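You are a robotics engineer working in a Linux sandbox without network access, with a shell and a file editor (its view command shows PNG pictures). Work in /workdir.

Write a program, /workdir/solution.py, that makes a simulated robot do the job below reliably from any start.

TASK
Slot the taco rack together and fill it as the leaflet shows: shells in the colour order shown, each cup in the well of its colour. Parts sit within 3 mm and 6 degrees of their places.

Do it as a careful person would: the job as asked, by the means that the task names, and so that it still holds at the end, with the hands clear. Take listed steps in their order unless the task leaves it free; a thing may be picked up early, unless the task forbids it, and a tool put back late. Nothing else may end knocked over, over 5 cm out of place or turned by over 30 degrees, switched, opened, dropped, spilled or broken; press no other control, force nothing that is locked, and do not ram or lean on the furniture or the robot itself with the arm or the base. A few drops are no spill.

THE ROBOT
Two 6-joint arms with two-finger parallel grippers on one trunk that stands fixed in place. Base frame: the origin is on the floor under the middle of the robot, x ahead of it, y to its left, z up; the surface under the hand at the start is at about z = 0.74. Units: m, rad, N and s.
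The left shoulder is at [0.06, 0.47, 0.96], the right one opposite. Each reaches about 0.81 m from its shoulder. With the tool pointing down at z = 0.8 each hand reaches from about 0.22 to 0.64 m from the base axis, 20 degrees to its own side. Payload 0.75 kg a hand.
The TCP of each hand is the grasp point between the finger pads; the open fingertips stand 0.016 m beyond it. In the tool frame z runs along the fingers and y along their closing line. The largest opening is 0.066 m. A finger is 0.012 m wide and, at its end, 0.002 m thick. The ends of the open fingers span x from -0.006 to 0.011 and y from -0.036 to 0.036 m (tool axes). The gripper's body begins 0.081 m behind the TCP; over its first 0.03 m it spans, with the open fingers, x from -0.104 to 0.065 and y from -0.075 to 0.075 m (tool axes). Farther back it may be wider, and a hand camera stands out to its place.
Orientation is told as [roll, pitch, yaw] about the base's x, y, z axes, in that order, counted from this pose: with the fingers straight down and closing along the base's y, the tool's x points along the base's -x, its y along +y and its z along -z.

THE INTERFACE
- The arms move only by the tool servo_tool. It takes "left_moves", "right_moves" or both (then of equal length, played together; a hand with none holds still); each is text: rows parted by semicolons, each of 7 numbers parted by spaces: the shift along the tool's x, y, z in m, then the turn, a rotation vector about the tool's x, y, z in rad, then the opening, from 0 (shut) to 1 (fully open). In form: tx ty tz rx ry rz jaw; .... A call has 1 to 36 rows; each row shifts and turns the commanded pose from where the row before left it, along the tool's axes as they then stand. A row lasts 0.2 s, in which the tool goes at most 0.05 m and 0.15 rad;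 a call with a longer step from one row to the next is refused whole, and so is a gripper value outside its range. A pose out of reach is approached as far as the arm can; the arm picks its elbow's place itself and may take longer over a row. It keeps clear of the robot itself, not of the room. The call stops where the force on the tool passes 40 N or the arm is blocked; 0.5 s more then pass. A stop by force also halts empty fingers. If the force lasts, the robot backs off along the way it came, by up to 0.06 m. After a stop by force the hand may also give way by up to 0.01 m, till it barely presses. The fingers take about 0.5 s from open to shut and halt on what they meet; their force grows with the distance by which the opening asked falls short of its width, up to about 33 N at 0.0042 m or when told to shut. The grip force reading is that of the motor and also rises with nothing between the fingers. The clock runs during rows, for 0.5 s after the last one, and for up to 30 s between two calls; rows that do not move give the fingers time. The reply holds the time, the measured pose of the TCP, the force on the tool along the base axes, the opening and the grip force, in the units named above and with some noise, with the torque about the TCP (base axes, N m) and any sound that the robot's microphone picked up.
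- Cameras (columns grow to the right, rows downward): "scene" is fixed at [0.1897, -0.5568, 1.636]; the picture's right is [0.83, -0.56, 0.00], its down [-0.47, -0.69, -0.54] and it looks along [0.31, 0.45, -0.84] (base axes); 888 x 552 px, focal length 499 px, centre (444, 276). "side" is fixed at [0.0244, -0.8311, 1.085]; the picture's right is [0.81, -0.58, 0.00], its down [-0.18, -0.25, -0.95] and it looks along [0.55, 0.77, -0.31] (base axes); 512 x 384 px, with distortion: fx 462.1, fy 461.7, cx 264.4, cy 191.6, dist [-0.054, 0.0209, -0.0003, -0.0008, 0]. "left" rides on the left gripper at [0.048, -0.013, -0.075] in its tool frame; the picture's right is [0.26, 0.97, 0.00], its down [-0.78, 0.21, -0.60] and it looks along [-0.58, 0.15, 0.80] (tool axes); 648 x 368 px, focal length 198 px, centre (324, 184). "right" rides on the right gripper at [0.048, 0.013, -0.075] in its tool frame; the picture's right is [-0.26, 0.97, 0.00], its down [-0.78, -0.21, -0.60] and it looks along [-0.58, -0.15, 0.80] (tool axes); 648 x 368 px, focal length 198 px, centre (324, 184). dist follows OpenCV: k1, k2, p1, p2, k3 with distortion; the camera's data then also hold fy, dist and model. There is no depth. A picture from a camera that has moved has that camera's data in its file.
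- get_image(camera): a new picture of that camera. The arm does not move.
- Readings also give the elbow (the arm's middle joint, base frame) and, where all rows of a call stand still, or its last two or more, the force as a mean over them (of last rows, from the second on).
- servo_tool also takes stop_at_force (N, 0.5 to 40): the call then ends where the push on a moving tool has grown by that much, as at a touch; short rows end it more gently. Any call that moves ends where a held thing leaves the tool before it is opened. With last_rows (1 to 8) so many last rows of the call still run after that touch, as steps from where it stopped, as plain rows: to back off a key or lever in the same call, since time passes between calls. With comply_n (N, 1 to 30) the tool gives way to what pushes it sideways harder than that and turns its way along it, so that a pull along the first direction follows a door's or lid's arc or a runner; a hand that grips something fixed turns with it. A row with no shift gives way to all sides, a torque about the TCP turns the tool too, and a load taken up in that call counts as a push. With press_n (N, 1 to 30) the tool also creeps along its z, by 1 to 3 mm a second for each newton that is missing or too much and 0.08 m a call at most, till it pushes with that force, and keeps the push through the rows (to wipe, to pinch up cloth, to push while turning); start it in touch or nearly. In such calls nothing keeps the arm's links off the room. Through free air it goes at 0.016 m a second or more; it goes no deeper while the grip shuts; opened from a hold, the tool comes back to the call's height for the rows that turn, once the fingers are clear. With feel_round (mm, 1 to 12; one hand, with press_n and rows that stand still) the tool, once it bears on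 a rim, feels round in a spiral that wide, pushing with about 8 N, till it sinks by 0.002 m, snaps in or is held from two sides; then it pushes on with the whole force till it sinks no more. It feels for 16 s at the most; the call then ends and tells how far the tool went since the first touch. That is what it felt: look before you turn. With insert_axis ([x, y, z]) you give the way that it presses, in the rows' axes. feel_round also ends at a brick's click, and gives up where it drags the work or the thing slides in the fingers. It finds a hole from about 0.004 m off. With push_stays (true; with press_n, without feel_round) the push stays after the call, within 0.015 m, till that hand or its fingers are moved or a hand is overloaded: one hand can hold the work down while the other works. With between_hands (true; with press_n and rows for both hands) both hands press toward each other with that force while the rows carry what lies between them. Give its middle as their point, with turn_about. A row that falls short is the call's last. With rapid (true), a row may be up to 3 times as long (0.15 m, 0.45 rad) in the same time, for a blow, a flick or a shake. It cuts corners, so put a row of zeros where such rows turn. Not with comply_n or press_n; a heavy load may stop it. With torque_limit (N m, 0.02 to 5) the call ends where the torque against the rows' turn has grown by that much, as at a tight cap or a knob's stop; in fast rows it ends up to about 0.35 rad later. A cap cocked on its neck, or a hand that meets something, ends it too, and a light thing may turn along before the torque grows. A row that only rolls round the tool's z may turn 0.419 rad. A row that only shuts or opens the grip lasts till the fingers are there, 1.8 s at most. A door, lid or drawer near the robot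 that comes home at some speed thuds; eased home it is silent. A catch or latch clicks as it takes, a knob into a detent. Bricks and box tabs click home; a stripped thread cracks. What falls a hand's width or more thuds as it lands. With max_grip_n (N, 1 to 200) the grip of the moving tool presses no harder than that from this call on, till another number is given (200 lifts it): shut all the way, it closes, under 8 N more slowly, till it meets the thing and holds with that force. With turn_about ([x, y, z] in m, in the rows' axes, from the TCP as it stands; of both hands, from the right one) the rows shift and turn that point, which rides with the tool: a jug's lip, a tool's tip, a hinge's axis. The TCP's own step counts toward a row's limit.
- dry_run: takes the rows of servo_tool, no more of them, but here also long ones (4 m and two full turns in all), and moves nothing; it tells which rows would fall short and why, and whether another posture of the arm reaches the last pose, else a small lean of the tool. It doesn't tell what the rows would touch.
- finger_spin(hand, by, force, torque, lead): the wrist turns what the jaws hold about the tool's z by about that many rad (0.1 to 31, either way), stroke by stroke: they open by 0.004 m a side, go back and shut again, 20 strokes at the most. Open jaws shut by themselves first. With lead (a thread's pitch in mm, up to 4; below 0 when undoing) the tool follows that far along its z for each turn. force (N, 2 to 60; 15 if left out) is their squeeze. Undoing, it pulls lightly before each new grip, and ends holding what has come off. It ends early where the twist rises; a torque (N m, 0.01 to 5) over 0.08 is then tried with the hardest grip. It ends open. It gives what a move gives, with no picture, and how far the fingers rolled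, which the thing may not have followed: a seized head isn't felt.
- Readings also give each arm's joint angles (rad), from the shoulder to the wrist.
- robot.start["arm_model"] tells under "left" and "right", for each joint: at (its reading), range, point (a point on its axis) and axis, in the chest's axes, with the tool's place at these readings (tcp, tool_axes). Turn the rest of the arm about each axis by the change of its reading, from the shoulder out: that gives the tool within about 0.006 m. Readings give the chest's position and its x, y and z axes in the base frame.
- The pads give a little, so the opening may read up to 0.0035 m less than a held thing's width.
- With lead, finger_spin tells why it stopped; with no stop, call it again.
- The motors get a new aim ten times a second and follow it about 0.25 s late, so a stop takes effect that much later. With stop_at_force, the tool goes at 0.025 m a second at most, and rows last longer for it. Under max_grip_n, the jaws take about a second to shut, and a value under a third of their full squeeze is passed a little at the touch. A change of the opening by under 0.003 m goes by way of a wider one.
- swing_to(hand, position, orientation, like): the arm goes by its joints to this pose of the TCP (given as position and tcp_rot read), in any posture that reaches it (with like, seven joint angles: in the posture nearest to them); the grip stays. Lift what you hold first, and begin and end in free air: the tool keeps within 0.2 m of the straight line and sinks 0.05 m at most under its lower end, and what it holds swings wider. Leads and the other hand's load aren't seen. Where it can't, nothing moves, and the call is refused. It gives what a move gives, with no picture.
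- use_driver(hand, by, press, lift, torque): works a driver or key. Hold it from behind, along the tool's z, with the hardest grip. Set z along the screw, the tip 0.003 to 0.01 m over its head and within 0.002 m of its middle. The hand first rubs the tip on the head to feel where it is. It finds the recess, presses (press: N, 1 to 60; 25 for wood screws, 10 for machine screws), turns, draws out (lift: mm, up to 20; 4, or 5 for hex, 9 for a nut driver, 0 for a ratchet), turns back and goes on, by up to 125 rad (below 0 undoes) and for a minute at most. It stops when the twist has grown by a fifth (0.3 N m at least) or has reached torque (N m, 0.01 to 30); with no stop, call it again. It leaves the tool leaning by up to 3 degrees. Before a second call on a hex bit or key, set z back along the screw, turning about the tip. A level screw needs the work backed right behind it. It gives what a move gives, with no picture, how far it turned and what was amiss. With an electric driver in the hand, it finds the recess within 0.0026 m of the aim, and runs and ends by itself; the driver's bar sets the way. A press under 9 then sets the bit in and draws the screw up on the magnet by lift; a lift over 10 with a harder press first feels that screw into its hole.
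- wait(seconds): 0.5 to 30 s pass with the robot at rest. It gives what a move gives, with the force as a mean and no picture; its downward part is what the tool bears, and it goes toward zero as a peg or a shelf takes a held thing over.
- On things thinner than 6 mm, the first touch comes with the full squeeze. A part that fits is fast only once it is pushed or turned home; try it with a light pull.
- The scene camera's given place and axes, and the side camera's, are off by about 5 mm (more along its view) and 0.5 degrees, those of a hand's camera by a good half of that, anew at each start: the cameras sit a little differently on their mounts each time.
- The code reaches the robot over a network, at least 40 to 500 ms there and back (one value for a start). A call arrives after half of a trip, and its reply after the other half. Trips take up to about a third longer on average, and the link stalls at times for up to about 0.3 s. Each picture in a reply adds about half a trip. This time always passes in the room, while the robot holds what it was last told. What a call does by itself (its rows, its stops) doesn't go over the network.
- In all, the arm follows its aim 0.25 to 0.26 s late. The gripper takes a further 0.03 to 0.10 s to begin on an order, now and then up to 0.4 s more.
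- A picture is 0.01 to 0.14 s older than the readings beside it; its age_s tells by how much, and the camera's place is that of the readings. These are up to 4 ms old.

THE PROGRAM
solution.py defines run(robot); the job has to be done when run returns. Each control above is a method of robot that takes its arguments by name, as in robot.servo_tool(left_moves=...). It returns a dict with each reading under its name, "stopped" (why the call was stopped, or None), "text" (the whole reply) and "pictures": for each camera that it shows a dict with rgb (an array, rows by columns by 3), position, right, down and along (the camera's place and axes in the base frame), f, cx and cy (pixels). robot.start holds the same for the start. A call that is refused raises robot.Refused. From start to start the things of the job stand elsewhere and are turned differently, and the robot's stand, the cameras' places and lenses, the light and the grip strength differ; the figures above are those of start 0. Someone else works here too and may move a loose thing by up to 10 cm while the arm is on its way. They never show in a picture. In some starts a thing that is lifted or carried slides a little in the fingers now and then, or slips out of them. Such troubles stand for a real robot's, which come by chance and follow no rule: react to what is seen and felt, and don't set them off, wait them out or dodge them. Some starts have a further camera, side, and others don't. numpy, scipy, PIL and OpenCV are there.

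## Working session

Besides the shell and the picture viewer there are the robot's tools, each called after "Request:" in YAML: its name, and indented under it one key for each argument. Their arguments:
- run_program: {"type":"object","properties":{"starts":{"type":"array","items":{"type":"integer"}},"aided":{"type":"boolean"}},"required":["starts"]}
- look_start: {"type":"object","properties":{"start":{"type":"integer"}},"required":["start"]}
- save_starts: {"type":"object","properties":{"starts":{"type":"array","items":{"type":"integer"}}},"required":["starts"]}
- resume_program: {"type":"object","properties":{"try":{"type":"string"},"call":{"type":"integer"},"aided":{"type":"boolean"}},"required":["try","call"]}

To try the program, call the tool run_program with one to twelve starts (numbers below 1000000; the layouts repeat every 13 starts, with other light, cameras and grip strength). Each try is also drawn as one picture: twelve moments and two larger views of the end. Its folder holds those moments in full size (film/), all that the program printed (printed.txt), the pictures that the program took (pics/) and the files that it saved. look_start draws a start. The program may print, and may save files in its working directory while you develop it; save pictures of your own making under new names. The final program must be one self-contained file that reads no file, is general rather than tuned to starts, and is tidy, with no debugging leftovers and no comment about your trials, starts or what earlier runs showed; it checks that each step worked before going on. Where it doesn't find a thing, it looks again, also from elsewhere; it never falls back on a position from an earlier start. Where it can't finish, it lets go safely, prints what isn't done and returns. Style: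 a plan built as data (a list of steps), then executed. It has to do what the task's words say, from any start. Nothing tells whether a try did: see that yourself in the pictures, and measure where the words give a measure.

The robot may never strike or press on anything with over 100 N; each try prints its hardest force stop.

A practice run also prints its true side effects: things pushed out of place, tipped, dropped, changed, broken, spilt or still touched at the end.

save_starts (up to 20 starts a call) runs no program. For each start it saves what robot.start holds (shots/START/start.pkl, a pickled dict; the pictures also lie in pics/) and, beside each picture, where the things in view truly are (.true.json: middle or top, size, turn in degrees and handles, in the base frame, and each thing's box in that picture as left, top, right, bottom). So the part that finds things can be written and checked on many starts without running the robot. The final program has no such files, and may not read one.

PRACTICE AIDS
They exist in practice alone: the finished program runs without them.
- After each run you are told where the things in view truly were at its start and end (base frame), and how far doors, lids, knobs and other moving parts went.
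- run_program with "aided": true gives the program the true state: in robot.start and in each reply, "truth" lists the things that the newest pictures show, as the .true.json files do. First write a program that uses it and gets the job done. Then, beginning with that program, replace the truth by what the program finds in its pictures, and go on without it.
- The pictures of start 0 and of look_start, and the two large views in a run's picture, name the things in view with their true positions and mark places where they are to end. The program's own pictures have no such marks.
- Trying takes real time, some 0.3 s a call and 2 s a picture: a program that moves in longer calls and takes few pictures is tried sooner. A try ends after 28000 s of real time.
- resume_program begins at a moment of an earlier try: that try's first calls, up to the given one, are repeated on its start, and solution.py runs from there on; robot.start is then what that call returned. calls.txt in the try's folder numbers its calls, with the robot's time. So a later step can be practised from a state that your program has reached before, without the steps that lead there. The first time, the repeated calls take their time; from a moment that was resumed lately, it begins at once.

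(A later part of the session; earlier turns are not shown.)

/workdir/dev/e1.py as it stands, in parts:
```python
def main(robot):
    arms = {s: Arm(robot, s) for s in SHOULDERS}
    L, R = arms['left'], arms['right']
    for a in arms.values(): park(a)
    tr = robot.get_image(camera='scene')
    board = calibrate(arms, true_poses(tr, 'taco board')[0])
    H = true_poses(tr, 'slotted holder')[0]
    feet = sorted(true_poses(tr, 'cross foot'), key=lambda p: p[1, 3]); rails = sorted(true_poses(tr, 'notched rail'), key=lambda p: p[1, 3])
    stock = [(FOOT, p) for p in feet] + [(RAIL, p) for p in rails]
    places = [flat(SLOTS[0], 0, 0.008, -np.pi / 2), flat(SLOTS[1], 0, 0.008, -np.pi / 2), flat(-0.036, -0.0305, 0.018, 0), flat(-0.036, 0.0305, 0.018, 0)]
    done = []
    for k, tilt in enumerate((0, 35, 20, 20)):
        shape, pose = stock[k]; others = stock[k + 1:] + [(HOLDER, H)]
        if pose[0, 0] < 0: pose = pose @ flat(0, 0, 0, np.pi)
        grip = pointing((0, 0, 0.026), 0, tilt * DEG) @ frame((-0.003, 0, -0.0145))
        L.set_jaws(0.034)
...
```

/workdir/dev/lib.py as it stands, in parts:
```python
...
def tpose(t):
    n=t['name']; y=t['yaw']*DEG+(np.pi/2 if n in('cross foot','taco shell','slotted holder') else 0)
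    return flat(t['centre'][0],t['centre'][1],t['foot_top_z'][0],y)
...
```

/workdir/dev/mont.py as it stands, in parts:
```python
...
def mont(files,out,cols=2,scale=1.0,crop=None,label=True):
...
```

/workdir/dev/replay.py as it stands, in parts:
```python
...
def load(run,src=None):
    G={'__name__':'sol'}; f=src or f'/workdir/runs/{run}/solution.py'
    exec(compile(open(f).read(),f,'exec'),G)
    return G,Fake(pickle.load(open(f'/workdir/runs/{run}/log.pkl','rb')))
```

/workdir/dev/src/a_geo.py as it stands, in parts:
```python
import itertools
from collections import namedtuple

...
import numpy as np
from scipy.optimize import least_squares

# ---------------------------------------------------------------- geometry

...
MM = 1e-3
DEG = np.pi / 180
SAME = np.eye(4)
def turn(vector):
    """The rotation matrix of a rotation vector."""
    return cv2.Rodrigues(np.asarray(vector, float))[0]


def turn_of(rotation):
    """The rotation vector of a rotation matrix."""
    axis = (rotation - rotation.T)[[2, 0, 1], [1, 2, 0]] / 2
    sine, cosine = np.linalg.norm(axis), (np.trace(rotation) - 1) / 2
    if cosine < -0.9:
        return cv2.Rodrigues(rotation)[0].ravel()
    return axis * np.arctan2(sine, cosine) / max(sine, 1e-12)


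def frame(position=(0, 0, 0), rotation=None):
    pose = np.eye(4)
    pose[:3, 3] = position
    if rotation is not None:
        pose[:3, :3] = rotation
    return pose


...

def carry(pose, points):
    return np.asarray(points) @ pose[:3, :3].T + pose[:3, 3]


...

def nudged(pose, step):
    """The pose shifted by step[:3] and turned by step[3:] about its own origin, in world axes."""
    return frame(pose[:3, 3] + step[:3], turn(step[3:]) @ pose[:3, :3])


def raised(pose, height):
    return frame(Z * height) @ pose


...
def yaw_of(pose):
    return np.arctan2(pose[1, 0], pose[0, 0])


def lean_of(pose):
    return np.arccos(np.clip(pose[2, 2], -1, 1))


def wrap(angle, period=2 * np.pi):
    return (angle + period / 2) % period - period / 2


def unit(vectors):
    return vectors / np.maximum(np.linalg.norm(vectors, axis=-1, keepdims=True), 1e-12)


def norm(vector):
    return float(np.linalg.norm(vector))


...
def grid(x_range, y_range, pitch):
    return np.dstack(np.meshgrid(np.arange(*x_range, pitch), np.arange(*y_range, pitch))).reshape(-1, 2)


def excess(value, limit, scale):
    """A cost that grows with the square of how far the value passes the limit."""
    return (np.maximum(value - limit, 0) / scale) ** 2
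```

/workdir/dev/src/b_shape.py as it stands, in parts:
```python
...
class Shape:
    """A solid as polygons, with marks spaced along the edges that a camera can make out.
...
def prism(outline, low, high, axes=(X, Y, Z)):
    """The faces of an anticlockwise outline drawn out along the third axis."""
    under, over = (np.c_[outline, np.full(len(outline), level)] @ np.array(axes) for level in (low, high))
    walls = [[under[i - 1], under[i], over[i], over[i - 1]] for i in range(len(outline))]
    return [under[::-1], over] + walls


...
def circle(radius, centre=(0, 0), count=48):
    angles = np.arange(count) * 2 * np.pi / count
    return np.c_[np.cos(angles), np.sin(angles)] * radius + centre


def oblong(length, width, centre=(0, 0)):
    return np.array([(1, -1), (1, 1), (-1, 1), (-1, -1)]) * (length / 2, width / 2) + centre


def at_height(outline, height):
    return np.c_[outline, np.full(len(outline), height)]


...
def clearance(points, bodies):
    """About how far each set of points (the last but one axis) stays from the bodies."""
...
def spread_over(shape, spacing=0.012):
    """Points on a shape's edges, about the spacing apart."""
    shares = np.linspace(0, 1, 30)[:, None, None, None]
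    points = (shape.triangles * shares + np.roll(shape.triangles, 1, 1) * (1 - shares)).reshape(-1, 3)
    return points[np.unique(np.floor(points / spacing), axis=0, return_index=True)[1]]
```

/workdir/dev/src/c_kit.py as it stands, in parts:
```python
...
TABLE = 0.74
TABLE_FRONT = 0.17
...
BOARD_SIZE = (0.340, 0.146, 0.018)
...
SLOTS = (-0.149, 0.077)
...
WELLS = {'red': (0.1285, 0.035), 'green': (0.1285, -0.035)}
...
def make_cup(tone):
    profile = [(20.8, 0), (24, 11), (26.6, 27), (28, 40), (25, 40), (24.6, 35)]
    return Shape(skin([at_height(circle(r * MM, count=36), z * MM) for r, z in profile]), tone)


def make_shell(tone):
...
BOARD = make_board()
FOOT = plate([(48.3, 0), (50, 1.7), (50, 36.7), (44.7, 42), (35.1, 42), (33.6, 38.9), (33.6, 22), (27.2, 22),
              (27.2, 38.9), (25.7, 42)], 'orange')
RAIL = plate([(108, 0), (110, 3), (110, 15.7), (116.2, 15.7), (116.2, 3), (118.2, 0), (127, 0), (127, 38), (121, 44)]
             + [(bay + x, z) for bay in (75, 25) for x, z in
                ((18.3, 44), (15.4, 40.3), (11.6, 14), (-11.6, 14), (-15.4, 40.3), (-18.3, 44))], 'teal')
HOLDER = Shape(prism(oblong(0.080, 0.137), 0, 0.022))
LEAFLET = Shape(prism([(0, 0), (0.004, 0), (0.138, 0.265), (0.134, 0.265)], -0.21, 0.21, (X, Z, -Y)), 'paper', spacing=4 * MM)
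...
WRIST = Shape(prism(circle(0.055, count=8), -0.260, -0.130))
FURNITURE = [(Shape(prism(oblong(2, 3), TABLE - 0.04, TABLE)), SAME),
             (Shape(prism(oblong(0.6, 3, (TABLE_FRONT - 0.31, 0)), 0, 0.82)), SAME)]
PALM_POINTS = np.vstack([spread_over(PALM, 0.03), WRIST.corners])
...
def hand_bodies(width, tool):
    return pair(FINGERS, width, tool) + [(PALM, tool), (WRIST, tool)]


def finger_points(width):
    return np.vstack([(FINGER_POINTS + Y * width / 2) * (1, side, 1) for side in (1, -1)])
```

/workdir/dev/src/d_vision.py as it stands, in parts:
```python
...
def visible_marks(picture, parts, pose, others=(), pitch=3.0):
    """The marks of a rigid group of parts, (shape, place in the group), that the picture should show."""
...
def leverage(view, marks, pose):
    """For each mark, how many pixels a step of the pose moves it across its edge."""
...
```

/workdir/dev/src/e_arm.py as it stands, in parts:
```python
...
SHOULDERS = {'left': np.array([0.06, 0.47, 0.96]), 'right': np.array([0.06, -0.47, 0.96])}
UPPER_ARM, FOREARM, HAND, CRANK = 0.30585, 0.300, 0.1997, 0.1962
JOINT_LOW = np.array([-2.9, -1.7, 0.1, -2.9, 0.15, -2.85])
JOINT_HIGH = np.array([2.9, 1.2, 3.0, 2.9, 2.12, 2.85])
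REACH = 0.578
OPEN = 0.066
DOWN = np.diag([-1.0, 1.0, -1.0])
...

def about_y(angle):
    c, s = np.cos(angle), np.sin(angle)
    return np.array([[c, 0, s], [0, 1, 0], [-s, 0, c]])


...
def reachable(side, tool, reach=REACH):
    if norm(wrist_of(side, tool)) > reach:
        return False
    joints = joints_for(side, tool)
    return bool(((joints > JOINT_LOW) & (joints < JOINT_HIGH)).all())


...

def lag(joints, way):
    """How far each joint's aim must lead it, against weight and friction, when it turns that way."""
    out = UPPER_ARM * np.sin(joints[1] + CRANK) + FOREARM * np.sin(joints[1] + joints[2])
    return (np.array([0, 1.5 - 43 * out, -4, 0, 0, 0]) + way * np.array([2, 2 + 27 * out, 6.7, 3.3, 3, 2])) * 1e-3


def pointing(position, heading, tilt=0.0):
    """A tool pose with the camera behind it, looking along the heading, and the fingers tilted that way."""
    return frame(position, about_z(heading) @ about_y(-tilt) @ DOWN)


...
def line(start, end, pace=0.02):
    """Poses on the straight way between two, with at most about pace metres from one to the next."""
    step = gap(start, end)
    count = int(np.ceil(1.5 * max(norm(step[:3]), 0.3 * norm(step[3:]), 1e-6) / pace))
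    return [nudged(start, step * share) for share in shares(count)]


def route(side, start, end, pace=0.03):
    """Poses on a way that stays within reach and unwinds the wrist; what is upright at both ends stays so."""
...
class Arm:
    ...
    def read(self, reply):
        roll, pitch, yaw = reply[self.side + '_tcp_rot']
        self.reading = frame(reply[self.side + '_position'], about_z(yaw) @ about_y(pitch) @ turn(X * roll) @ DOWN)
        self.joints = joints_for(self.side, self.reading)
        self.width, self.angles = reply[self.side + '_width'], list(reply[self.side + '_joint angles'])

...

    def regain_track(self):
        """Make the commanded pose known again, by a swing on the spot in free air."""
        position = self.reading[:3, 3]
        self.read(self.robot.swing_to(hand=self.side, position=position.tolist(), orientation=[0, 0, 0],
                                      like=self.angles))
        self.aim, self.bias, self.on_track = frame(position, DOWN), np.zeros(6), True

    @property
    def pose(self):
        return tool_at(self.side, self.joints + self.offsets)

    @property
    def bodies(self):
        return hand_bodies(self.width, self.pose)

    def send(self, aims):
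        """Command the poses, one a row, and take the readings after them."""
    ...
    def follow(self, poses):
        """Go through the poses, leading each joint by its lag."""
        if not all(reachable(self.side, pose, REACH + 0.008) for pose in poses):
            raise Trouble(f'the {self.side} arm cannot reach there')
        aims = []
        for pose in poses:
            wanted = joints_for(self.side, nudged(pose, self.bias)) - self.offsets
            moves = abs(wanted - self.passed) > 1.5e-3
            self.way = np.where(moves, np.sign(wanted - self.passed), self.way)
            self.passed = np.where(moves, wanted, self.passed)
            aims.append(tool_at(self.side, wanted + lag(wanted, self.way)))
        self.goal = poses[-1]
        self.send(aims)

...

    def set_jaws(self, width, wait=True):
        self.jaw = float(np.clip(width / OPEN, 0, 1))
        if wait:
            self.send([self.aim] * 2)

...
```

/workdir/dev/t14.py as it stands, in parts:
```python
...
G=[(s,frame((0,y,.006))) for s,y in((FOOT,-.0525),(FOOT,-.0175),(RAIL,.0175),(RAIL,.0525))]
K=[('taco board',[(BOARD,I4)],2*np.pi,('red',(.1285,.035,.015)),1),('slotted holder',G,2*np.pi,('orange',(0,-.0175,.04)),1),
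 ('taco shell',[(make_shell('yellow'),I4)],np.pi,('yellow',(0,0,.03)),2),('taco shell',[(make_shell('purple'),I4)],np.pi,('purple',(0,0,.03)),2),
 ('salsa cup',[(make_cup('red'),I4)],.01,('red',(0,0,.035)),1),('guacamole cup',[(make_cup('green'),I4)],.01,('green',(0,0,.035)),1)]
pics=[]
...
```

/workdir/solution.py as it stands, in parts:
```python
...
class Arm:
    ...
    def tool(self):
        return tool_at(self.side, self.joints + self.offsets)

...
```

View /workdir/runs/007_start7/film.png

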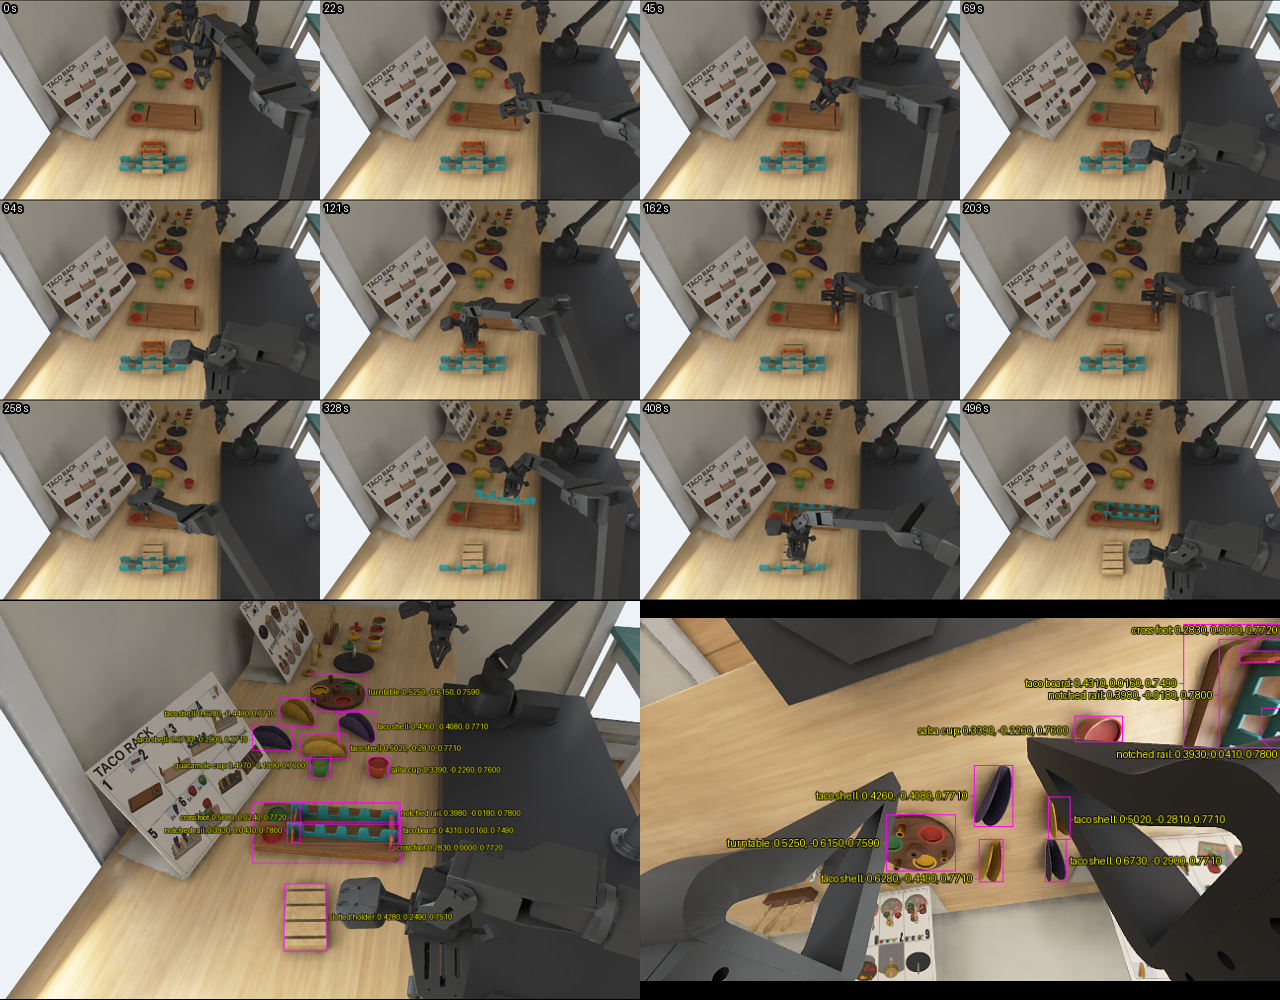

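```bash
cd /workdir; ls runs/007_start7/pics | head -100 | tr '\n' ' '; cat dev/mont.py; head -30 runs/007_start7/calls.txt | cut -c1-200; python - <<'E'
import pickle
L=pickle.load(open('/workdir/runs/007_start7/log.pkl','rb'))
print(L[5][2]['text']); print(L[5][2].keys()); print(L[0][2].keys())
E
```

```text
000_left.json 000_left.png 000_right.json 000_right.png 000_scene.json 000_scene.png 000_side.json 000_side.png 004_scene.json 004_scene.png 008_left.json 008_left.png 010_left.json 010_left.png 013_left.json 013_left.png 016_left.json 016_left.png 019_left.json 019_left.png 022_left.json 022_left.png 025_left.json 025_left.png 031_right.json 031_right.png 033_right.json 033_right.png 036_right.json 036_right.png 038_right.json 038_right.png 042_right.json 042_right.png 045_right.json 045_right.png 048_right.json 048_right.png 055_left.json 055_left.png 062_left.json 062_left.png 072_left.json 072_left.png 077_right.json 077_right.png 083_left.json 083_left.png 090_left.json 090_left.png 105_left.json 105_left.png 114_left.json 114_left.png 120_left.json 120_left.png 126_left.json 126_left.png 129_left.json 129_left.png 136_left.json 136_left.png 140_left.json 140_left.png 146_left.json 146_left.png 159_left.json 159_left.png 168_left.json 168_left.png 173_left.json 173_left.png 179_left.json 179_left.png 181_left.json 181_left.png 186_left.json 186_left.png 190_right.json 190_right.png 192_right.json 192_right.png 194_right.json 194_right.png 199_left.json 199_left.png 205_left.json 205_left.png 224_left.json 224_left.png 225_left.json 225_left.png 230_left.json 230_left.png 236_left.json 236_left.png 242_left.json 242_left.png 251_left.json 251_left.png import sys,cv2,numpy as np
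def mont(files,out,cols=2,scale=1.0,crop=None,label=True):
    ims=[]
    for f in files:
        im=cv2.imread(f) if isinstance(f,str) else f
        if crop: im=im[crop[1]:crop[3],crop[0]:crop[2]]
        im=cv2.resize(im,None,fx=scale,fy=scale,interpolation=cv2.INTER_CUBIC if scale>1 else cv2.INTER_AREA)
        if label and isinstance(f,str): cv2.putText(im,f[-30:],(3,14),0,0.45,(0,255,255),1)
        ims.append(im)
    h=max(i.shape[0] for i in ims);w=max(i.shape[1] for i in ims)
    rows=(len(ims)+cols-1)//cols
    M=np.zeros((rows*h,cols*w,3),np.uint8)
    for k,i in enumerate(ims):
        M[k//cols*h:k//cols*h+i.shape[0],k%cols*w:k%cols*w+i.shape[1]]=i
    cv2.imwrite(out,M)
if __name__=='__main__':
    mont(sys.argv[4:],sys.argv[1],int(sys.argv[2]),float(sys.argv[3]))
1 4.9 s servo_tool
2 9.1 s servo_tool
3 9.4 s get_image
4 13.8 s servo_tool
5 15.4 s servo_tool
6 15.7 s get_image
7 17.5 s servo_tool
8 17.8 s get_image
9 21.9 s servo_tool
10 22.2 s get_image
11 27.1 s servo_tool
12 27.4 s get_image
13 33.6 s servo_tool
14 33.8 s get_image
15 39.5 s servo_tool
16 39.8 s get_image
17 44.8 s servo_tool
18 45.1 s get_image
19 51.1 s servo_tool
20 55.3 s servo_tool
21 56.9 s servo_tool
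22 57.2 s get_image
23 59.0 s servo_tool
24 59.4 s get_image
25 63.7 s servo_tool
26 64.0 s get_image
27 68.6 s servo_tool
28 68.9 s get_image
29 75.2 s servo_tool
30 75.5 s get_image
clock: 15.4
left_position: [0.2613, 0.3283, 0.9]
left_tcp_rot: [0.002, -0.005, -0.904]
left_force: [1.5, -2.2, -1.4]
left_mean force: [1.54, -1.17, -1.06]
left_ft_torque: [-0.1, -0.07, -0.02]
left_width: 0.0329
left_finger_force: 0.1
left_joint angles: [0.614, -0.211, 0.0, 2.37, 0.0, 0.979, -0.291]
left_elbow: [0.056, 0.4731, 1.2661]
right_position: [0.2184, -0.4196, 1.0004]
right_tcp_rot: [0.009, -0.007, 0.0]
right_force: [-0.9, 0.1, -0.5]
right_mean force: [-0.65, 0.15, 0.03]
right_ft_torque: [-0.05, 0.01, -0.02]
right_width: 0.0659
right_finger_force: 0.1
right_joint angles: [0.3, -0.648, 0.0, 2.335, 0.007, 1.445, 0.298]
right_elbow: [-0.067, -0.509, 1.235]
left joints allow a turn about the tool's z of: [2.618, -3.316]
chest position: [-0.0, 0.0001, 0.96]
chest axes: [[1.0, 0.0, 0.0], [0.0, 1.0, 0.0], [0.0, 0.0, 1.0]]
dict_keys(['stopped', 'text', 'clock', 'left_position', 'left_tcp_rot', 'left_force', 'left_mean force', 'left_ft_torque', 'left_width', 'left_finger_force', 'left_joint angles', 'left_elbow', 'right_position', 'right_tcp_rot', 'right_force', 'right_mean force', 'right_ft_torque', 'right_width', 'right_finger_force', 'right_joint angles', 'right_elbow', "left joints allow a turn about the tool's z of", 'chest position', 'chest axes', 'truth', 'pictures'])
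dict_keys(['stopped', 'text', 'clock', 'left_position', 'left_tcp_rot', 'left_force', 'left_ft_torque', 'left_width', 'left_finger_force', 'left_joint angles', 'left_elbow', 'right_position', 'right_tcp_rot', 'right_force', 'right_ft_torque', 'right_width', 'right_finger_force', 'right_joint angles', 'right_elbow', 'chest position', 'chest axes', 'truth', 'pictures', 'arm_model'])
```

```bash
cd /workdir/dev && python - <<'E'
import re
p='src/e_arm.py'; s=open(p).read()
a=s.index('def about_y(angle):'); b=s.index('def lag(joints, way):')
s=s[:a]+'''def links_at(side, joints):
    """The poses of the upper arm, the forearm and the tool, each with z along it."""
    upper = frame(SHOULDERS[side], about(Z, joints[0]) @ about(Y, joints[1] + CRANK))
    fore = upper @ frame(Z * UPPER_ARM, about(Y, joints[2] - CRANK))
    hand = fore @ frame(Z * FOREARM, about(Z, joints[3]) @ about(Y, joints[4]) @ about(Z, joints[5]))
    return upper, fore, hand @ frame(Z * HAND)


def tool_at(side, joints):
    return links_at(side, joints)[2]


def wrist_of(side, tools):
    return tools[..., :3, 3] - HAND * tools[..., :3, 2] - SHOULDERS[side]


def joints_for(side, tools):
    x, y, z = np.moveaxis(wrist_of(side, tools), -1, 0)
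    bend = np.arccos(np.clip((x * x + y * y + z * z - UPPER_ARM ** 2 - FOREARM ** 2) / (2 * UPPER_ARM * FOREARM), -1, 1))
    swing = np.arctan2(y, x)
    lift = np.arctan2(np.hypot(x, y), z) - np.arctan2(FOREARM * np.sin(bend), UPPER_ARM + FOREARM * np.cos(bend))
    hand = about(Y, -lift - bend) @ about(Z, -swing) @ tools[..., :3, :3]
    return np.stack([swing, lift - CRANK, bend + CRANK, np.arctan2(hand[..., 1, 2], hand[..., 0, 2]),
                     np.arccos(np.clip(hand[..., 2, 2], -1, 1)), np.arctan2(hand[..., 2, 1], -hand[..., 2, 0])], -1)


def strain(side, tools, spare=0.0):
    """How awkward poses are for the arm; endless where it can't take them, even with the spare share of its margins."""
    stretch = np.linalg.norm(wrist_of(side, tools), axis=-1)
    costs, near = np.full(stretch.shape, np.inf), stretch < REACH + 0.01 * spare
    joints = joints_for(side, tools[near])
    able = ((joints > JOINT_LOW - 0.07 * spare) & (joints < JOINT_HIGH + 0.07 * spare)).all(-1)
    roll, pitch, twist = joints[:, 3:].T
    costs[near] = np.where(able, excess(stretch[near], REACH - 0.03, 0.015) + excess(abs(roll), 1.3, 0.5)
                           + excess(abs(pitch - 1.25), 0.6, 0.15) + excess(abs(twist), 1.8, 0.5), np.inf)
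    return costs


def within_reach(side, tool):
    """The pose, drawn toward the shoulder as far as the arm's length asks."""
    wrist = wrist_of(side, tool)
    over = norm(wrist[:2]) - np.sqrt(max((REACH - MM) ** 2 - wrist[2] ** 2, 0))
    return frame(np.r_[-unit(wrist[:2]) * max(over, 0), 0]) @ tool


'''+s[b:]
s=re.sub(r'about_z\(', 'about(Z, ', s); s=re.sub(r'about_y\(', 'about(Y, ', s)
s=s.replace("about(Z, yaw) @ about(Y, pitch) @ turn(X * roll) @ DOWN","about(Z, yaw) @ about(Y, pitch) @ about(X, roll) @ DOWN")
a=s.index('    def regain_track'); b=s.index('    @property\n    def pose')
s=s[:a]+'''    def regain_track(self):
        """Make the commanded pose known again, by a swing on the spot in free air."""
        aim = tool_at(self.side, self.joints + lag(self.joints, 0))
        orientation = Rotation.from_matrix(aim[:3, :3] @ DOWN).as_euler('xyz')
        self.read(self.robot.swing_to(hand=self.side, position=aim[:3, 3].tolist(), orientation=orientation.tolist(),
                                      like=self.angles))
        self.aim, self.goal, self.bias, self.on_track = aim, self.pose, np.zeros(6), True

'''+s[b:]
s=s.replace('''        return hand_bodies(self.width, self.pose)
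''','''        upper, fore, tool = links_at(self.side, self.joints + self.offsets)
        return [(LINK, upper), (LINK, fore)] + hand_bodies(self.width, tool)
''')
s=s.replace("        if not all(reachable(self.side, pose, REACH + 0.008) for pose in poses):","        if np.isinf(strain(self.side, np.array(poses), spare=1)).any():")
s=s.replace('''    def set_jaws(self''','''    def relax(self):
        """Stop pressing on what the hand touches."""
        self.way, self.passed = np.zeros(6), joints_for(self.side, nudged(self.pose, self.bias)) - self.offsets
        self.follow([self.pose])

    def set_jaws(self''')
open(p,'w').write(s)

p='src/a_geo.py'; s=open(p).read()
s=s.replace("from scipy.optimize import least_squares\n","from scipy.optimize import least_squares\nfrom scipy.spatial.transform import Rotation\n")
s=s.replace('''def turn_of(rotation):''','''def about(axis, angles):
    """The rotation matrices about a unit axis, for an angle or an array of them."""
    angles, skew = np.asarray(angles)[..., None, None], np.cross(np.eye(3), axis)
    return np.eye(3) + np.sin(angles) * skew + (1 - np.cos(angles)) * (skew @ skew)


def turn_of(rotation):''')
a=s.index('def frame('); b=s.index('def carry(pose')
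s=s[:a]+'''def frame(position=(0, 0, 0), rotation=SAME[:3, :3]):
    """A pose, or an array of poses."""
    poses = np.zeros(np.broadcast_shapes(np.shape(position)[:-1], rotation.shape[:-2]) + (4, 4))
    poses[..., :3, :3], poses[..., :3, 3], poses[..., 3, 3] = rotation, position, 1
    return poses


def flat(x, y, z, yaw):
    return frame(np.stack(np.broadcast_arrays(x, y, z), -1), about(Z, yaw))


def inverse(poses):
    back = np.swapaxes(poses[..., :3, :3], -1, -2)
    return frame(-(back @ poses[..., :3, 3:])[..., 0], back)


'''+s[b:]
a=s.index('def carry(pose'); b=s.index('def nudged')
s=s[:a]+'''def carry(poses, points):
    """Points as a pose places them, or as each of an array of poses does."""
    shifts = poses[:3, 3] if poses.ndim == 2 else poses[..., None, :3, 3]
    return np.asarray(points) @ np.swapaxes(poses[..., :3, :3], -1, -2) + shifts


'''+s[b:]
s=s.replace("return np.arctan2(pose[1, 0], pose[0, 0])","return np.arctan2(pose[..., 1, 0], pose[..., 0, 0])")
open(p,'w').write(s)

p='src/c_kit.py'; s=open(p).read()
s=s.replace("FURNITURE = [","LINK = Shape(prism(circle(0.05, count=8), -0.04, 0.33))\nFURNITURE = [")
open(p,'w').write(s)
E
cd /workdir; python - <<'E'
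exec(open('/workdir/dev/lib.py').read())
print(abs(about(Z,.3)-turn(Z*.3)).max(),abs(about(Y,.3)-turn(Y*.3)).max())
q=np.array([.3,.2,1.4,.3,1.2,-.4]); T=tool_at('left',q); print(joints_for('left',T),strain('left',T),strain('left',np.array([T,T])))
st=pickle.load(open('shots/0/start.pkl','rb')); a=st['left_joint angles']; print(tool_at('left',np.delete(a,2))[:3,3]*1e3,st['left_position'])
t=time.time()
for i in range(1000): tool_at('left',joints_for('left',T))
print(time.time()-t)
print(len(PALM_POINTS))
E
```

```text
0.0 0.0
[ 0.3  0.2  1.4  0.3  1.2 -0.4] 0.0 [0. 0.]
[ 335.15  829.85 1009.39] [0.3351, 0.11, 1.0092]
0.4792673587799072
98
```

```bash
cd /workdir; wc -l dev/src/*.py; grep -n "reachable\|carry_all\|about_z\|about_y" dev/src/*.py; python - <<'E'
exec(open('/workdir/dev/lib.py').read())
st=pickle.load(open('shots/0/start.pkl','rb')); a=np.delete(st['left_joint angles'],2); a[0]*=-1; print(tool_at('left',a)[:3,3]*1e3,st['left_position'])
for n in range(0,33):
    d=pickle.load(open(f'shots/{n}/start.pkl','rb'))['pictures']; print(n,np.round(d['scene']['position'],2),round(d['scene']['f']),d['scene']['rgb'].shape[:2],round(d['left']['f']),d['left']['rgb'].shape[:2],'side' in d,end=' | ')
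E
```

```text
  112 dev/src/a_geo.py
  120 dev/src/b_shape.py
   97 dev/src/c_kit.py
  308 dev/src/d_vision.py
  268 dev/src/e_arm.py
  905 total
[ 335.15  110.15 1009.39] [0.3351, 0.11, 1.0092]
0 [ 0.19 -0.56  1.64] 499 (552, 888) 198 (368, 648) True | 1 [0.14 0.91 1.58] 758 (552, 888) 198 (368, 648) True | 2 [ 0.09 -1.05  1.68] 758 (552, 888) 198 (368, 648) True | 3 [ 0.06 -0.9   2.03] 758 (552, 888) 198 (368, 648) True | 4 [0.11 0.65 1.87] 736 (552, 888) 198 (368, 648) True | 5 [0.01 0.76 2.26] 758 (552, 888) 198 (368, 648) True | 6 [-0.04 -1.21  2.02] 758 (552, 888) 198 (368, 648) True | 7 [0.3  0.67 1.51] 571 (552, 888) 198 (368, 648) True | 8 [ 0.11 -0.82  1.55] 643 (552, 888) 198 (368, 648) True | 9 [-0.32 -0.91  2.1 ] 758 (552, 888) 198 (368, 648) True | 10 [-0.2  -0.97  2.18] 758 (552, 888) 198 (368, 648) True | 11 [ 0.1  -0.64  1.9 ] 758 (552, 888) 198 (368, 648) True | 12 [ 0.02 -1.09  1.51] 758 (552, 888) 198 (368, 648) True | 13 [ 0.17 -0.55  1.63] 502 (552, 888) 198 (368, 648) True | 14 [-0.08  0.72  2.27] 758 (552, 888) 198 (368, 648) True | 15 [0.75 0.41 1.66] 497 (552, 888) 198 (368, 648) True | 16 [ 0.61 -0.71  1.6 ] 495 (552, 888) 198 (368, 648) True | 17 [-0.02  0.85  2.19] 758 (552, 888) 198 (368, 648) True | 18 [-0.35 -0.92  1.56] 758 (552, 888) 198 (368, 648) True | 19 [ 0.23 -0.63  1.6 ] 614 (552, 888) 198 (368, 648) True | 20 [0.71 0.47 1.67] 577 (552, 888) 198 (368, 648) True | 21 [-0.07 -1.18  1.58] 758 (552, 888) 198 (368, 648) True | 22 [ 0.02 -0.7   1.91] 758 (552, 888) 198 (368, 648) True | 23 [ 0.05 -0.78  1.37] 656 (552, 888) 198 (368, 648) True | 24 [-0.02  0.98  2.18] 758 (552, 888) 198 (368, 648) True | 25 [0.77 0.93 1.6 ] 758 (552, 888) 198 (368, 648) True | 26 [0.28 0.66 1.39] 596 (552, 888) 198 (368, 648) True | 27 [ 0.28 -0.89  1.45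] 587 (552, 888) 198 (368, 648) True | 28 [-0.11  0.74  2.02] 694 (552, 888) 198 (368, 648) True | 29 [-0.1  -0.81  2.  ] 724 (552, 888) 198 (368, 648) True | 30 [0.1  0.97 1.53] 758 (552, 888) 198 (368, 648) True | 31 [0.64 0.62 1.43] 577 (552, 888) 198 (368, 648) True | 32 [ 0.11 -0.76  1.4 ] 719 (552, 888) 198 (368, 648) True | 
```

```bash
cd /workdir/dev && cat > src/f_things.py <<'E'


# ---------------------------------------------------------------- the things, and how each is held and set in

TIP = np.array([3, 0, 14.5]) * MM
STANDING = frame(Z * TABLE)
WALL_LEAN = np.arctan(0.13)
HALF_TURNS = flat(0, 0, 0, np.array([0, np.pi]))

# tool: where the hand goes to take the thing; held: where it is once the thing has settled between the pads
Grips = namedtuple('Grips', 'tool held cost')
# way: poses of a part in its seat's frame; gate: the height that it must have sunk below at their end
Stage = namedtuple('Stage', 'way gate')
Seat = namedtuple('Seat', 'name kind place')


@dataclass(eq=False)
class Kind:
    name: str
    shape: Shape
    key: tuple  # a colour, and a point that shows it
    twins: np.ndarray  # the turns that leave it looking the same
    grips: Grips = None
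    jaws: float = OPEN  # the opening to take it with
    release: float = OPEN  # the opening to let it go with
    widths: tuple = (0, 0)  # between which the opening reads while it is held
    hover: np.ndarray = None  # where it is lined up, in its seat's frame
    stages: tuple = ()
    stands: bool = False  # whether it may be put down on the table

    def __post_init__(self):
        self.points = spread_over(self.shape, max(0.015, self.shape.radius / 8))
        self.sole = self.shape.corners[self.shape.corners[:, 2] < 0.1 * MM]
        self.middle = (self.shape.corners.min(0) + self.shape.corners.max(0)) / 2


class Thing:
    """A thing whose place is told in the frame of its bearer: another thing, an arm, or (None) the room."""

    def __init__(self, kind, place=frame((9, 0, TABLE)), bearer=None):
        self.kind, self.place, self.bearer, self.lost = kind, place, bearer, bearer is None

    @property
    def pose(self):
        return self.place if self.bearer is None else self.bearer.pose @ self.place

    @property
    def body(self):
        return self.kind.shape, self.pose

    @property
    def root(self):
        return self.bearer.root if isinstance(self.bearer, Thing) else self

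    def put(self, pose, bearer):
        self.place, self.bearer = pose if bearer is None else inverse(bearer.pose) @ pose, bearer


def level(pose):
    return flat(*pose[:2, 3], TABLE, yaw_of(pose))


def pinch(point, tilt, lean=0.0, heading=0.0):
    """The tool's pose with its fingertips at a point, closing across the heading and leaning to its left."""
    return frame(point, about(Z, heading) @ about(X, -lean)) @ pointing((0, 0, 0), 0, tilt) @ frame(-TIP)


def way_out(tool):
    """The steepest direction in which the fingers slide off what is between them."""
    return unit(Z - tool[2, 1] * tool[:3, 1])


def collect(choices):
    return Grips(*map(np.array, zip(*choices)))


def plate_grips():
    return collect((pinch((0, 0, 0.026), tilt * DEG),) * 2 + (((tilt - 10) / 30) ** 2,) for tilt in range(-20, 41, 10))


def cup_grips():
    return collect((pointing((0, 0, 0.033), 0, tilt * DEG),) * 2 + (((tilt - 10) / 25) ** 2,) for tilt in range(0, 41, 10))


def shell_grips():
    """Pinches on one wall. A hand that leans more than the wall tips the shell its own way as it shuts."""
    choices = []
    for wall, (x, z), tilt, extra in itertools.product((1, -1), ((0, 0.048), (-0.02, 0.044), (-0.038, 0.036)),
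                                                       (0, 15, 30, 45, 58), (0, 10, 20)):
        point = (x, wall * (8.7 * MM + 0.13 * z), z)
        choices.append((pinch(point, tilt * DEG, wall * (WALL_LEAN + extra * DEG)), pinch(point, tilt * DEG, wall * WALL_LEAN),
                        (x / 0.025) ** 2 + ((tilt - 15) / 30) ** 2 + (extra / 8) ** 2))
    return collect(choices)


def board_pinches():
    """(tool, opening, cost) of the pinches on the web between the wells and on the wall beyond each."""
    walls = [(0.1285, 0, 0, 0.050, 0)] + [(0.1613, y, np.pi / 2, 0.040, 1) for _, y in WELLS.values()]
    for (x, y, heading, jaws, cost), flip, tilt in itertools.product(walls, (0, np.pi), np.array([-15, 0, 15, 33]) * DEG):
        point = carry(flat(x, y, 9 * MM + 5 * MM * abs(np.sin(tilt)), heading + flip), X * 3 * MM * np.tan(tilt))
        yield pinch(point, tilt, heading=heading + flip), jaws, cost + (tilt / 0.5) ** 2


def over(height, across=0.0, lean=0.0):
    """A pose near a seat, in mm and degrees."""
    return frame((0, across * MM, height * MM), about(X, -lean * DEG))


def shell_kind(tone):
    return Kind(f'{tone} shell', make_shell(tone), (tone, (0, 0, 0.03)), HALF_TURNS, shell_grips(), 0.020, 0.008, (-1, 0.008),
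                over(38), (Stage([over(9)], 0.014), Stage([over(-3)], 2.2 * MM)), stands=True)


def cup_kind(tone):
    return Kind(f'{tone} cup', make_cup(tone), (tone, (0, 0, 0.035)), flat(0, 0, 0, np.arange(24) * 15 * DEG), cup_grips(),
                OPEN, OPEN, (0.044, 0.061), over(16), (Stage([over(-4)], 3.5 * MM),), stands=True)


BOARD_KIND = Kind('board', BOARD, ('red', (*WELLS['red'], 0.015)), SAME[None])
HOLDER_KIND = Kind('holder', HOLDER, ('orange', (0, -0.0175, 0.04)), SAME[None])
LEAFLET_KIND = Kind('leaflet', LEAFLET, ('paper', (0.066, 0, 0.13)), SAME[None])
# A foot comes down leaning, with one edge in its slot, and is pushed to the slot's far side before it is set upright.
FOOT_KIND = Kind('cross foot', FOOT, ('orange', (0, 0, 0.02)), HALF_TURNS, plate_grips(), 0.022, 0.018, (0.002, 0.008),
                 over(14, -1.8, 4), (Stage([over(4, -1.8, 4), over(3, 3.2, 4), over(0, 1.5), over(-5)], 3 * MM),))
RAIL_KIND = Kind('notched rail', RAIL, ('teal', (0, 0, 0.01)), HALF_TURNS, plate_grips(), 0.022, 0.018, (0.002, 0.008),
                 over(42), (Stage([over(23)], 0.030), Stage([over(5)], 0.011), Stage([over(-4)], 2.2 * MM)))
YELLOW_SHELL, PURPLE_SHELL = shell_kind('yellow'), shell_kind('purple')
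RED_CUP, GREEN_CUP = cup_kind('red'), cup_kind('green')
BOARD_PINCHES = list(board_pinches())

HOLDER_STOCK = [(FOOT_KIND, -0.0525), (FOOT_KIND, -0.0175), (RAIL_KIND, 0.0175), (RAIL_KIND, 0.0525)]
LOOSE_STOCK = [YELLOW_SHELL, YELLOW_SHELL, PURPLE_SHELL, PURPLE_SHELL, RED_CUP, GREEN_CUP]

# The leaflet's steps, as places in the board's frame. Bays count from the end without wells.
SEATS = [
    Seat('the outer cross foot', FOOT_KIND, flat(SLOTS[0], 0, 0.011, np.pi / 2)),
    Seat('the inner cross foot', FOOT_KIND, flat(SLOTS[1], 0, 0.011, np.pi / 2)),
    Seat('the first rail', RAIL_KIND, flat(-0.036, -0.0304, 0.018, 0)),
    Seat('the second rail', RAIL_KIND, flat(-0.036, 0.0304, 0.018, 0)),
    Seat('a yellow shell in bay 1', YELLOW_SHELL, flat(-0.111, 0, 0.032, np.pi / 2)),
    Seat('a yellow shell in bay 3', YELLOW_SHELL, flat(-0.011, 0, 0.032, np.pi / 2)),
    Seat('a purple shell in bay 2', PURPLE_SHELL, flat(-0.061, 0, 0.032, np.pi / 2)),
    Seat('a purple shell in bay 4', PURPLE_SHELL, flat(0.039, 0, 0.032, np.pi / 2)),
    Seat('the red cup', RED_CUP, flat(*WELLS['red'], 0.009, 0)),
    Seat('the green cup', GREEN_CUP, flat(*WELLS['green'], 0.009, 0)),
]


def misplacement(kind, place, seat_place):
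    """How far a part's middle is from its seat's, and by what angle it is turned from it."""
    off = inverse(seat_place) @ place
    angle = lean_of(off) if len(kind.twins) > 2 else min(norm(turn_of((off @ twin)[:3, :3])) for twin in kind.twins)
    return norm(carry(off, kind.middle) - kind.middle), angle
E
cat > src/g_plan.py <<'E'


# ---------------------------------------------------------------- planning

PALM_FLOOR = (Shape(prism(oblong(2, 3), TABLE, TABLE + 0.03)), SAME)
PARKING_COST = 5.0
REGRIP_COST = 3.0
HAUL_STEPS = 14
SIGHT_ANGLE = 12 * DEG

Choice = namedtuple('Choice', 'cost side grip tool')
Haul = namedtuple('Haul', 'cost way side pinch steps in_the_way')


def crowding(room, least, ample):
    return np.where(room < least, np.inf, 4 * excess(ample, room, ample - least))


def awkwardness(side, tools, jaws=OPEN, bodies=()):
    """The cost of working at tool poses: the arm's strain there and just above, and how near the hand is to the bodies."""
    costs = strain(side, tools)
    able = np.isfinite(costs)
    costs[able] += strain(side, raised(tools[able], 0.05)) / 3
    if bodies:
        costs[able] += (crowding(clearance(carry(tools[able], finger_points(jaws)), bodies), 0, 6 * MM)
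                        + crowding(clearance(carry(tools[able], PALM_POINTS), [*bodies, PALM_FLOOR]), 6 * MM, 22 * MM))
    return costs


def taking(side, kind, poses, bodies=()):
    """The cost of taking a thing at poses, for each twin and grip."""
    tools = poses[..., None, None, :, :] @ (kind.twins[:, None] @ kind.grips.tool)
    return awkwardness(side, tools, kind.jaws, bodies) + kind.grips.cost


def leaving(side, kind, poses, bodies=()):
    """The least cost of leaving a thing at poses, for each grip."""
    helds, index = np.unique(kind.grips.held, axis=0, return_inverse=True)
    tools = poses[..., None, None, :, :] @ (kind.twins[:, None] @ helds)
    return awkwardness(side, tools, kind.release, bodies).min(-2)[..., index.ravel()]


def best_carry(kind, start, end, bodies):
    """The arm and the grip that best take a thing from one pose to another."""
    choices = []
    for side in SHOULDERS:
        costs = taking(side, kind, start, bodies) + leaving(side, kind, end, bodies)
        twin, grip = np.unravel_index(costs.argmin(), costs.shape)
        choices.append(Choice(costs.min(), side, grip, kind.twins[twin] @ kind.grips.tool[grip]))
    return min(choices, key=lambda choice: choice.cost)


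def best_stopover(kind, start, end, spots, bodies):
    """(cost, spot) of the best place on the table to put a thing down on its way; it may change hands there."""
    poses = flat(*spots.T[..., None], TABLE, np.arange(0, 2 * np.pi / len(kind.twins), 15 * DEG)).reshape(-1, 4, 4)
    poses = poses[clearance(carry(poses, kind.points), bodies[len(FURNITURE):]) > 0.03]
    first, second = np.full((2, len(poses)), np.inf)
    for side in SHOULDERS:
        first = np.minimum(first, (taking(side, kind, start, bodies).min(0) + leaving(side, kind, poses)).min(-1))
        second = np.minimum(second, (taking(side, kind, poses).min(-2) + leaving(side, kind, end)).min(-1))
    ways = 5 * np.linalg.norm(poses[:, :3, 3] - start[:3, 3], axis=1)
    best = np.inf, None
    for index in np.argsort(first + second + ways)[:60]:
        if first[index] + second[index] + ways[index] >= best[0]:
            break
        cost = (best_carry(kind, start, poses[index], bodies).cost + ways[index]
                + max(second[index], min(taking(side, kind, poses[index], bodies).min() for side in SHOULDERS)))
        best = min(best, (cost, poses[index]), key=lambda option: option[0])
    return best


def building_effort(stations, seats, things):
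    """The cost of filling the seats with the board at each station; the worse of two like parts counts."""
    total = np.zeros(len(stations))
    fetch = {(thing, side): taking(side, thing.kind, thing.pose).min(0) for thing in things for side in SHOULDERS}
    for seat in seats:
        able = np.isfinite(total)
        setting = {side: leaving(side, seat.kind, stations[able] @ seat.place) for side in SHOULDERS}
        costs = np.max([np.min([(fetch[thing, side] + setting[side]).min(-1) for side in SHOULDERS], 0)
                        for thing in things if thing.kind is seat.kind], 0)
        if seat.kind.stands:
            least = min(fetch[thing, side].min() for thing in things if thing.kind is seat.kind for side in SHOULDERS)
            relayed = np.min([(setting[side] + seat.kind.grips.cost).min(-1) for side in SHOULDERS], 0)
            costs = np.minimum(costs, relayed + PARKING_COST + 2 + min(least, 20))
        total[able] += costs
    return total


def room_round_board(poses, points):
    """How far the points stay from the board's outline, for each pose of the board."""
    return (abs(carry(inverse(poses), points)[..., :2]) - np.array(BOARD_SIZE[:2]) / 2).max(-1).min(-1)


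def board_ways(start, stations, rng):
    """Curved ways of the board to stations, and their costs: short ones on which it trails its wells are best."""
    handle = X * WELLS['red'][0]
    first, last = carry(start, handle), carry(stations, handle)
    bend = (first + last) / 2 + rng.normal(0, 0.06, last.shape) * (1, 1, 0)
    t = np.linspace(0, 1, HAUL_STEPS + 1)[:, None]
    points = (1 - t) ** 2 * first + 2 * t * (1 - t) * bend + t ** 2 * last
    yaws = yaw_of(start) + wrap(yaw_of(stations) - yaw_of(start))[:, None] * t.T ** rng.uniform(1, 2, (len(stations), 1))
    ways = frame(points, about(Z, yaws)) @ frame(-handle)
    skids = (inverse(ways[:, :-1]) @ ways[:, 1:])[..., 1, 3] - 0.06 * np.diff(yaws)
    return ways, 12 * np.linalg.norm(np.diff(points, axis=1), axis=2).sum(1) + 20 * abs(skids).sum(1)


def first_pull(way, bodies):
    """(cost, side, pinch, steps) of the first pull, of the fewest easy ones that take the board along a way."""
    options = list(itertools.product(SHOULDERS, BOARD_PINCHES))
    costs = np.array([awkwardness(side, way @ tool, jaws, bodies) + cost for side, (tool, jaws, cost) in options])
    rest, first = np.zeros(len(way)), None
    for start in range(len(way) - 2, -1, -1):
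        pulls = np.maximum.accumulate(costs[:, start:], axis=1)[:, 1:] / 2 + REGRIP_COST + rest[start + 1:]
        rest[start], first = pulls.min(), np.unravel_index(pulls.argmin(), pulls.shape)
    return (rest[0], *options[first[0]], first[1] + 1)


def plan_haul(board, seats, parts, fixed, seed):
    """The best way to slide the board to where the arms can fill it; None if it is best left where it is."""
    rng = np.random.default_rng(seed)
    loose = [thing for thing in parts if thing.bearer is None and thing.kind.stands]
    barriers = [carry(thing.pose, thing.kind.points) for thing in fixed + parts if thing not in loose and thing.root is not board]
    barriers = [points[points[:, 2] < TABLE + 0.06] for points in barriers]
    barriers.append(at_height(grid((TABLE_FRONT, TABLE_FRONT + MM), (-0.5, 0.5), 0.01), TABLE))
    start = level(board.pose)
    spots = np.vstack([grid((0.26, 0.49), (-0.18, 0.19), 0.025), start[:2, 3] + grid((-0.03, 0.04), (-0.03, 0.04), 0.03)])
    stations = flat(*spots.T[..., None], TABLE, yaw_of(start) + np.arange(-170, 171, 10) * DEG).reshape(-1, 4, 4)
    for points in barriers:
        stations = stations[room_round_board(stations, points) > 0.02]
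    efforts = building_effort(stations, seats, parts)
    chosen = np.tile(np.argsort(efforts + 2 * abs(wrap(yaw_of(stations) - yaw_of(start))))[:250], 10)
    ways, costs = board_ways(start, stations[chosen], rng)
    costs += efforts[chosen]
    for points in barriers:
        rooms = room_round_board(ways, points)
        costs += crowding(rooms - np.minimum(rooms[:, :1] - 0.025, 0), 0.015, 0.025).max(1)
    swept = np.zeros((len(loose), len(ways)), bool)
    for row, thing in zip(swept, loose):
        rooms = room_round_board(ways, carry(thing.pose, thing.kind.points))
        row[:] = rooms.min(1) < np.minimum(rooms[:, 0] - 3 * MM, 0.02)
    costs += PARKING_COST * swept.sum(0)
    best, to_beat = None, building_effort(start[None], seats, parts)[0] - 2
    for index in np.argsort(costs)[:120]:
        if costs[index] + REGRIP_COST >= to_beat:
            break
        in_the_way = list(itertools.compress(loose, swept[:, index]))
        bodies = FURNITURE + [thing.body for thing in fixed + parts if thing not in in_the_way and thing.root is not board]
        cost, *pull = first_pull(ways[index], bodies)
        if costs[index] + cost < to_beat:
            to_beat = costs[index] + cost
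            best = Haul(to_beat, ways[index], *pull, in_the_way)
    return best


def viewpoints(arm, target, distances=(0.2, 0.24, 0.29), twists=(0,)):
    """Tool poses from which the hand's camera sees a point just over the fingertips."""
    away = target - SHOULDERS[arm.side]
    sight = about(Y, -SIGHT_ANGLE) @ Z
    return np.array([pointing(target, np.arctan2(away[1], away[0]) + swing * DEG, (90 - elevation) * DEG - SIGHT_ANGLE)
                     @ frame(rotation=about(Z, twist * DEG)) @ frame(-arm.mount[:3, 3] - distance * sight)
                     for swing, elevation, distance, twist
                     in itertools.product(range(-60, 61, 20), (22, 32, 45, 60), distances, twists)])


def doubt(view, shape, pose, slack, others):
    """How far (in mm, squared) a shape's ends might still be off once it is fitted to the view."""
    marks = visible_marks(view, [(shape, SAME)], pose, others, pitch=6.0)
    slopes = leverage(view, marks, pose)[marks.outline] @ slack if len(marks.point) else np.zeros((0, slack.shape[1]))
    scaled = slack * np.repeat([1, shape.radius], 3)[:, None] / MM
    return np.trace(scaled @ np.linalg.inv(slopes.T @ slopes + np.eye(slack.shape[1])) @ scaled.T)


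def hand_points(width):
    return np.vstack([finger_points(width), PALM_POINTS])


def clear_way(side, start, end, points, bodies, margin=0.022):
    """The lowest way between two tool poses that keeps the points, which ride with the tool, clear; or None."""
    for height in np.arange(min(start[2, 3], end[2, 3]), TABLE + 0.36, 0.02):
        ends = [within_reach(side, raised(pose, height - pose[2, 3])) if height > pose[2, 3] else pose for pose in (start, end)]
        middle = route(side, *ends)
        way = line(start, ends[0], 0.03) + middle + line(ends[1], end, 0.025)
        if (clearance(carry(np.array([ends[0]] + middle), points), bodies).min() > margin
                and np.isfinite(strain(side, np.array(way), spare=1)).all()):
            return way
    return None
E
sed -i 's/^from collections import namedtuple$/from collections import namedtuple\nfrom dataclasses import dataclass/' src/a_geo.py
cat > tp.py <<'E'
exec(open('/workdir/dev/lib.py').read())
Ls=pickle.load(open('/workdir/dev/layouts.pkl','rb'))
def world(n):
    T=[]
    for t in Ls[n]:
        if not any(t['name']==u['name'] and norm(np.subtract(t['centre'],u['centre']))<.012 for u in T): T.append(t)
    g=lambda name:[level(tpose(t)) for t in T if t['name']==name]
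    board=Thing(BOARD_KIND,g('taco board')[0]); H=g('slotted holder')[0]
    if carry(inverse(H),g('cross foot')[0][:3,3])[1]>0: H=H@HALF_TURNS[1]
    holder=Thing(HOLDER_KIND,H)
    parts=[Thing(k,frame((0,y,.006)),holder) for k,y in HOLDER_STOCK]
    sh=g('taco shell')
    parts+=[Thing(k,p) for k,p in zip([YELLOW_SHELL,PURPLE_SHELL]*2,sh)]+[Thing(RED_CUP,g('salsa cup')[0]),Thing(GREEN_CUP,g('guacamole cup')[0])]
    c=carry(board.pose,BOARD.corners); lf=Thing(LEAFLET_KIND,flat(c[:,0].max()+.02,board.pose[1,3],TABLE,0))
    return board,holder,lf,parts
def draw(things,ways=(),k=420):
    im=np.full((int(.75*k),int(1.15*k),3),255,np.uint8)
    P=lambda p:np.int32(np.c_[(.52-p[:,1])*k,(.87-p[:,0])*k])
    cv2.line(im,*map(tuple,P(np.array([[.17,.5],[.17,-.6]]))),(0,0,0))
    for w,c in ways: cv2.polylines(im,[P(carry(w,at_height(oblong(.34,.146),0)))],True,c,1); cv2.circle(im,tuple(P(carry(w,[[.1285,0,0]]))[0]),3,c,-1)
    for t,c in things: cv2.polylines(im,[cv2.convexHull(P(carry(t.pose,t.kind.shape.corners)))],True,c,1)
    return im
if __name__=='__main__':
    ims=[]
    for n in map(int,sys.argv[1:]):
        board,holder,lf,parts=world(n); t0=time.time()
        h=plan_haul(board,SEATS,parts,[holder,lf],0)
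        if h is None: print(n,'stay',building_effort(board.pose[None],SEATS,parts)); ims.append(draw([(t,(0,0,0)) for t in parts+[board,holder,lf]])); continue
        e=h.way[-1]
        print(n,'cost %.1f effort %.1f'%(h.cost,building_effort(e[None],SEATS,parts)[0]),e[:2,3],round(yaw_of(e)/DEG),h.side,h.pinch[1],h.steps,[t.kind.name for t in h.in_the_way],'%.1fs'%(time.time()-t0))
        ims.append(draw([(t,(0,0,255) if t in h.in_the_way else (0,0,0)) for t in parts+[board,holder,lf]],[(w,(200,200,200)) for w in h.way[::2]]+[(h.way[h.steps],(255,0,0)),(e,(0,150,0))]))
        cv2.putText(ims[-1],str(n),(5,20),0,.6,(0,0,0))
    mont(ims,'/workdir/dev/v/plan.png',4)
E
cd /workdir; python dev/tp.py 0 1 2 3 4 5 6 7 8 9 10 11 12
```

```text
Traceback (most recent call last):
  File "/workdir/dev/tp.py", line 27, in <module>
    h=plan_haul(board,SEATS,parts,[holder,lf],0)
  File "/workdir/dev/src/g_plan.py", line 132, in plan_haul
    ways, costs = board_ways(start, stations[chosen], rng)
                  ~~~~~~~~~~^^^^^^^^^^^^^^^^^^^^^^^^^^^^^^
  File "/workdir/dev/src/g_plan.py", line 100, in board_ways
    points = (1 - t) ** 2 * first + 2 * t * (1 - t) * bend + t ** 2 * last
                                    ~~~~~~~~~~~~~~~~^~~~~~
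ValueError: operands could not be broadcast together with shapes (15,1) (2500,2500,3) 
```

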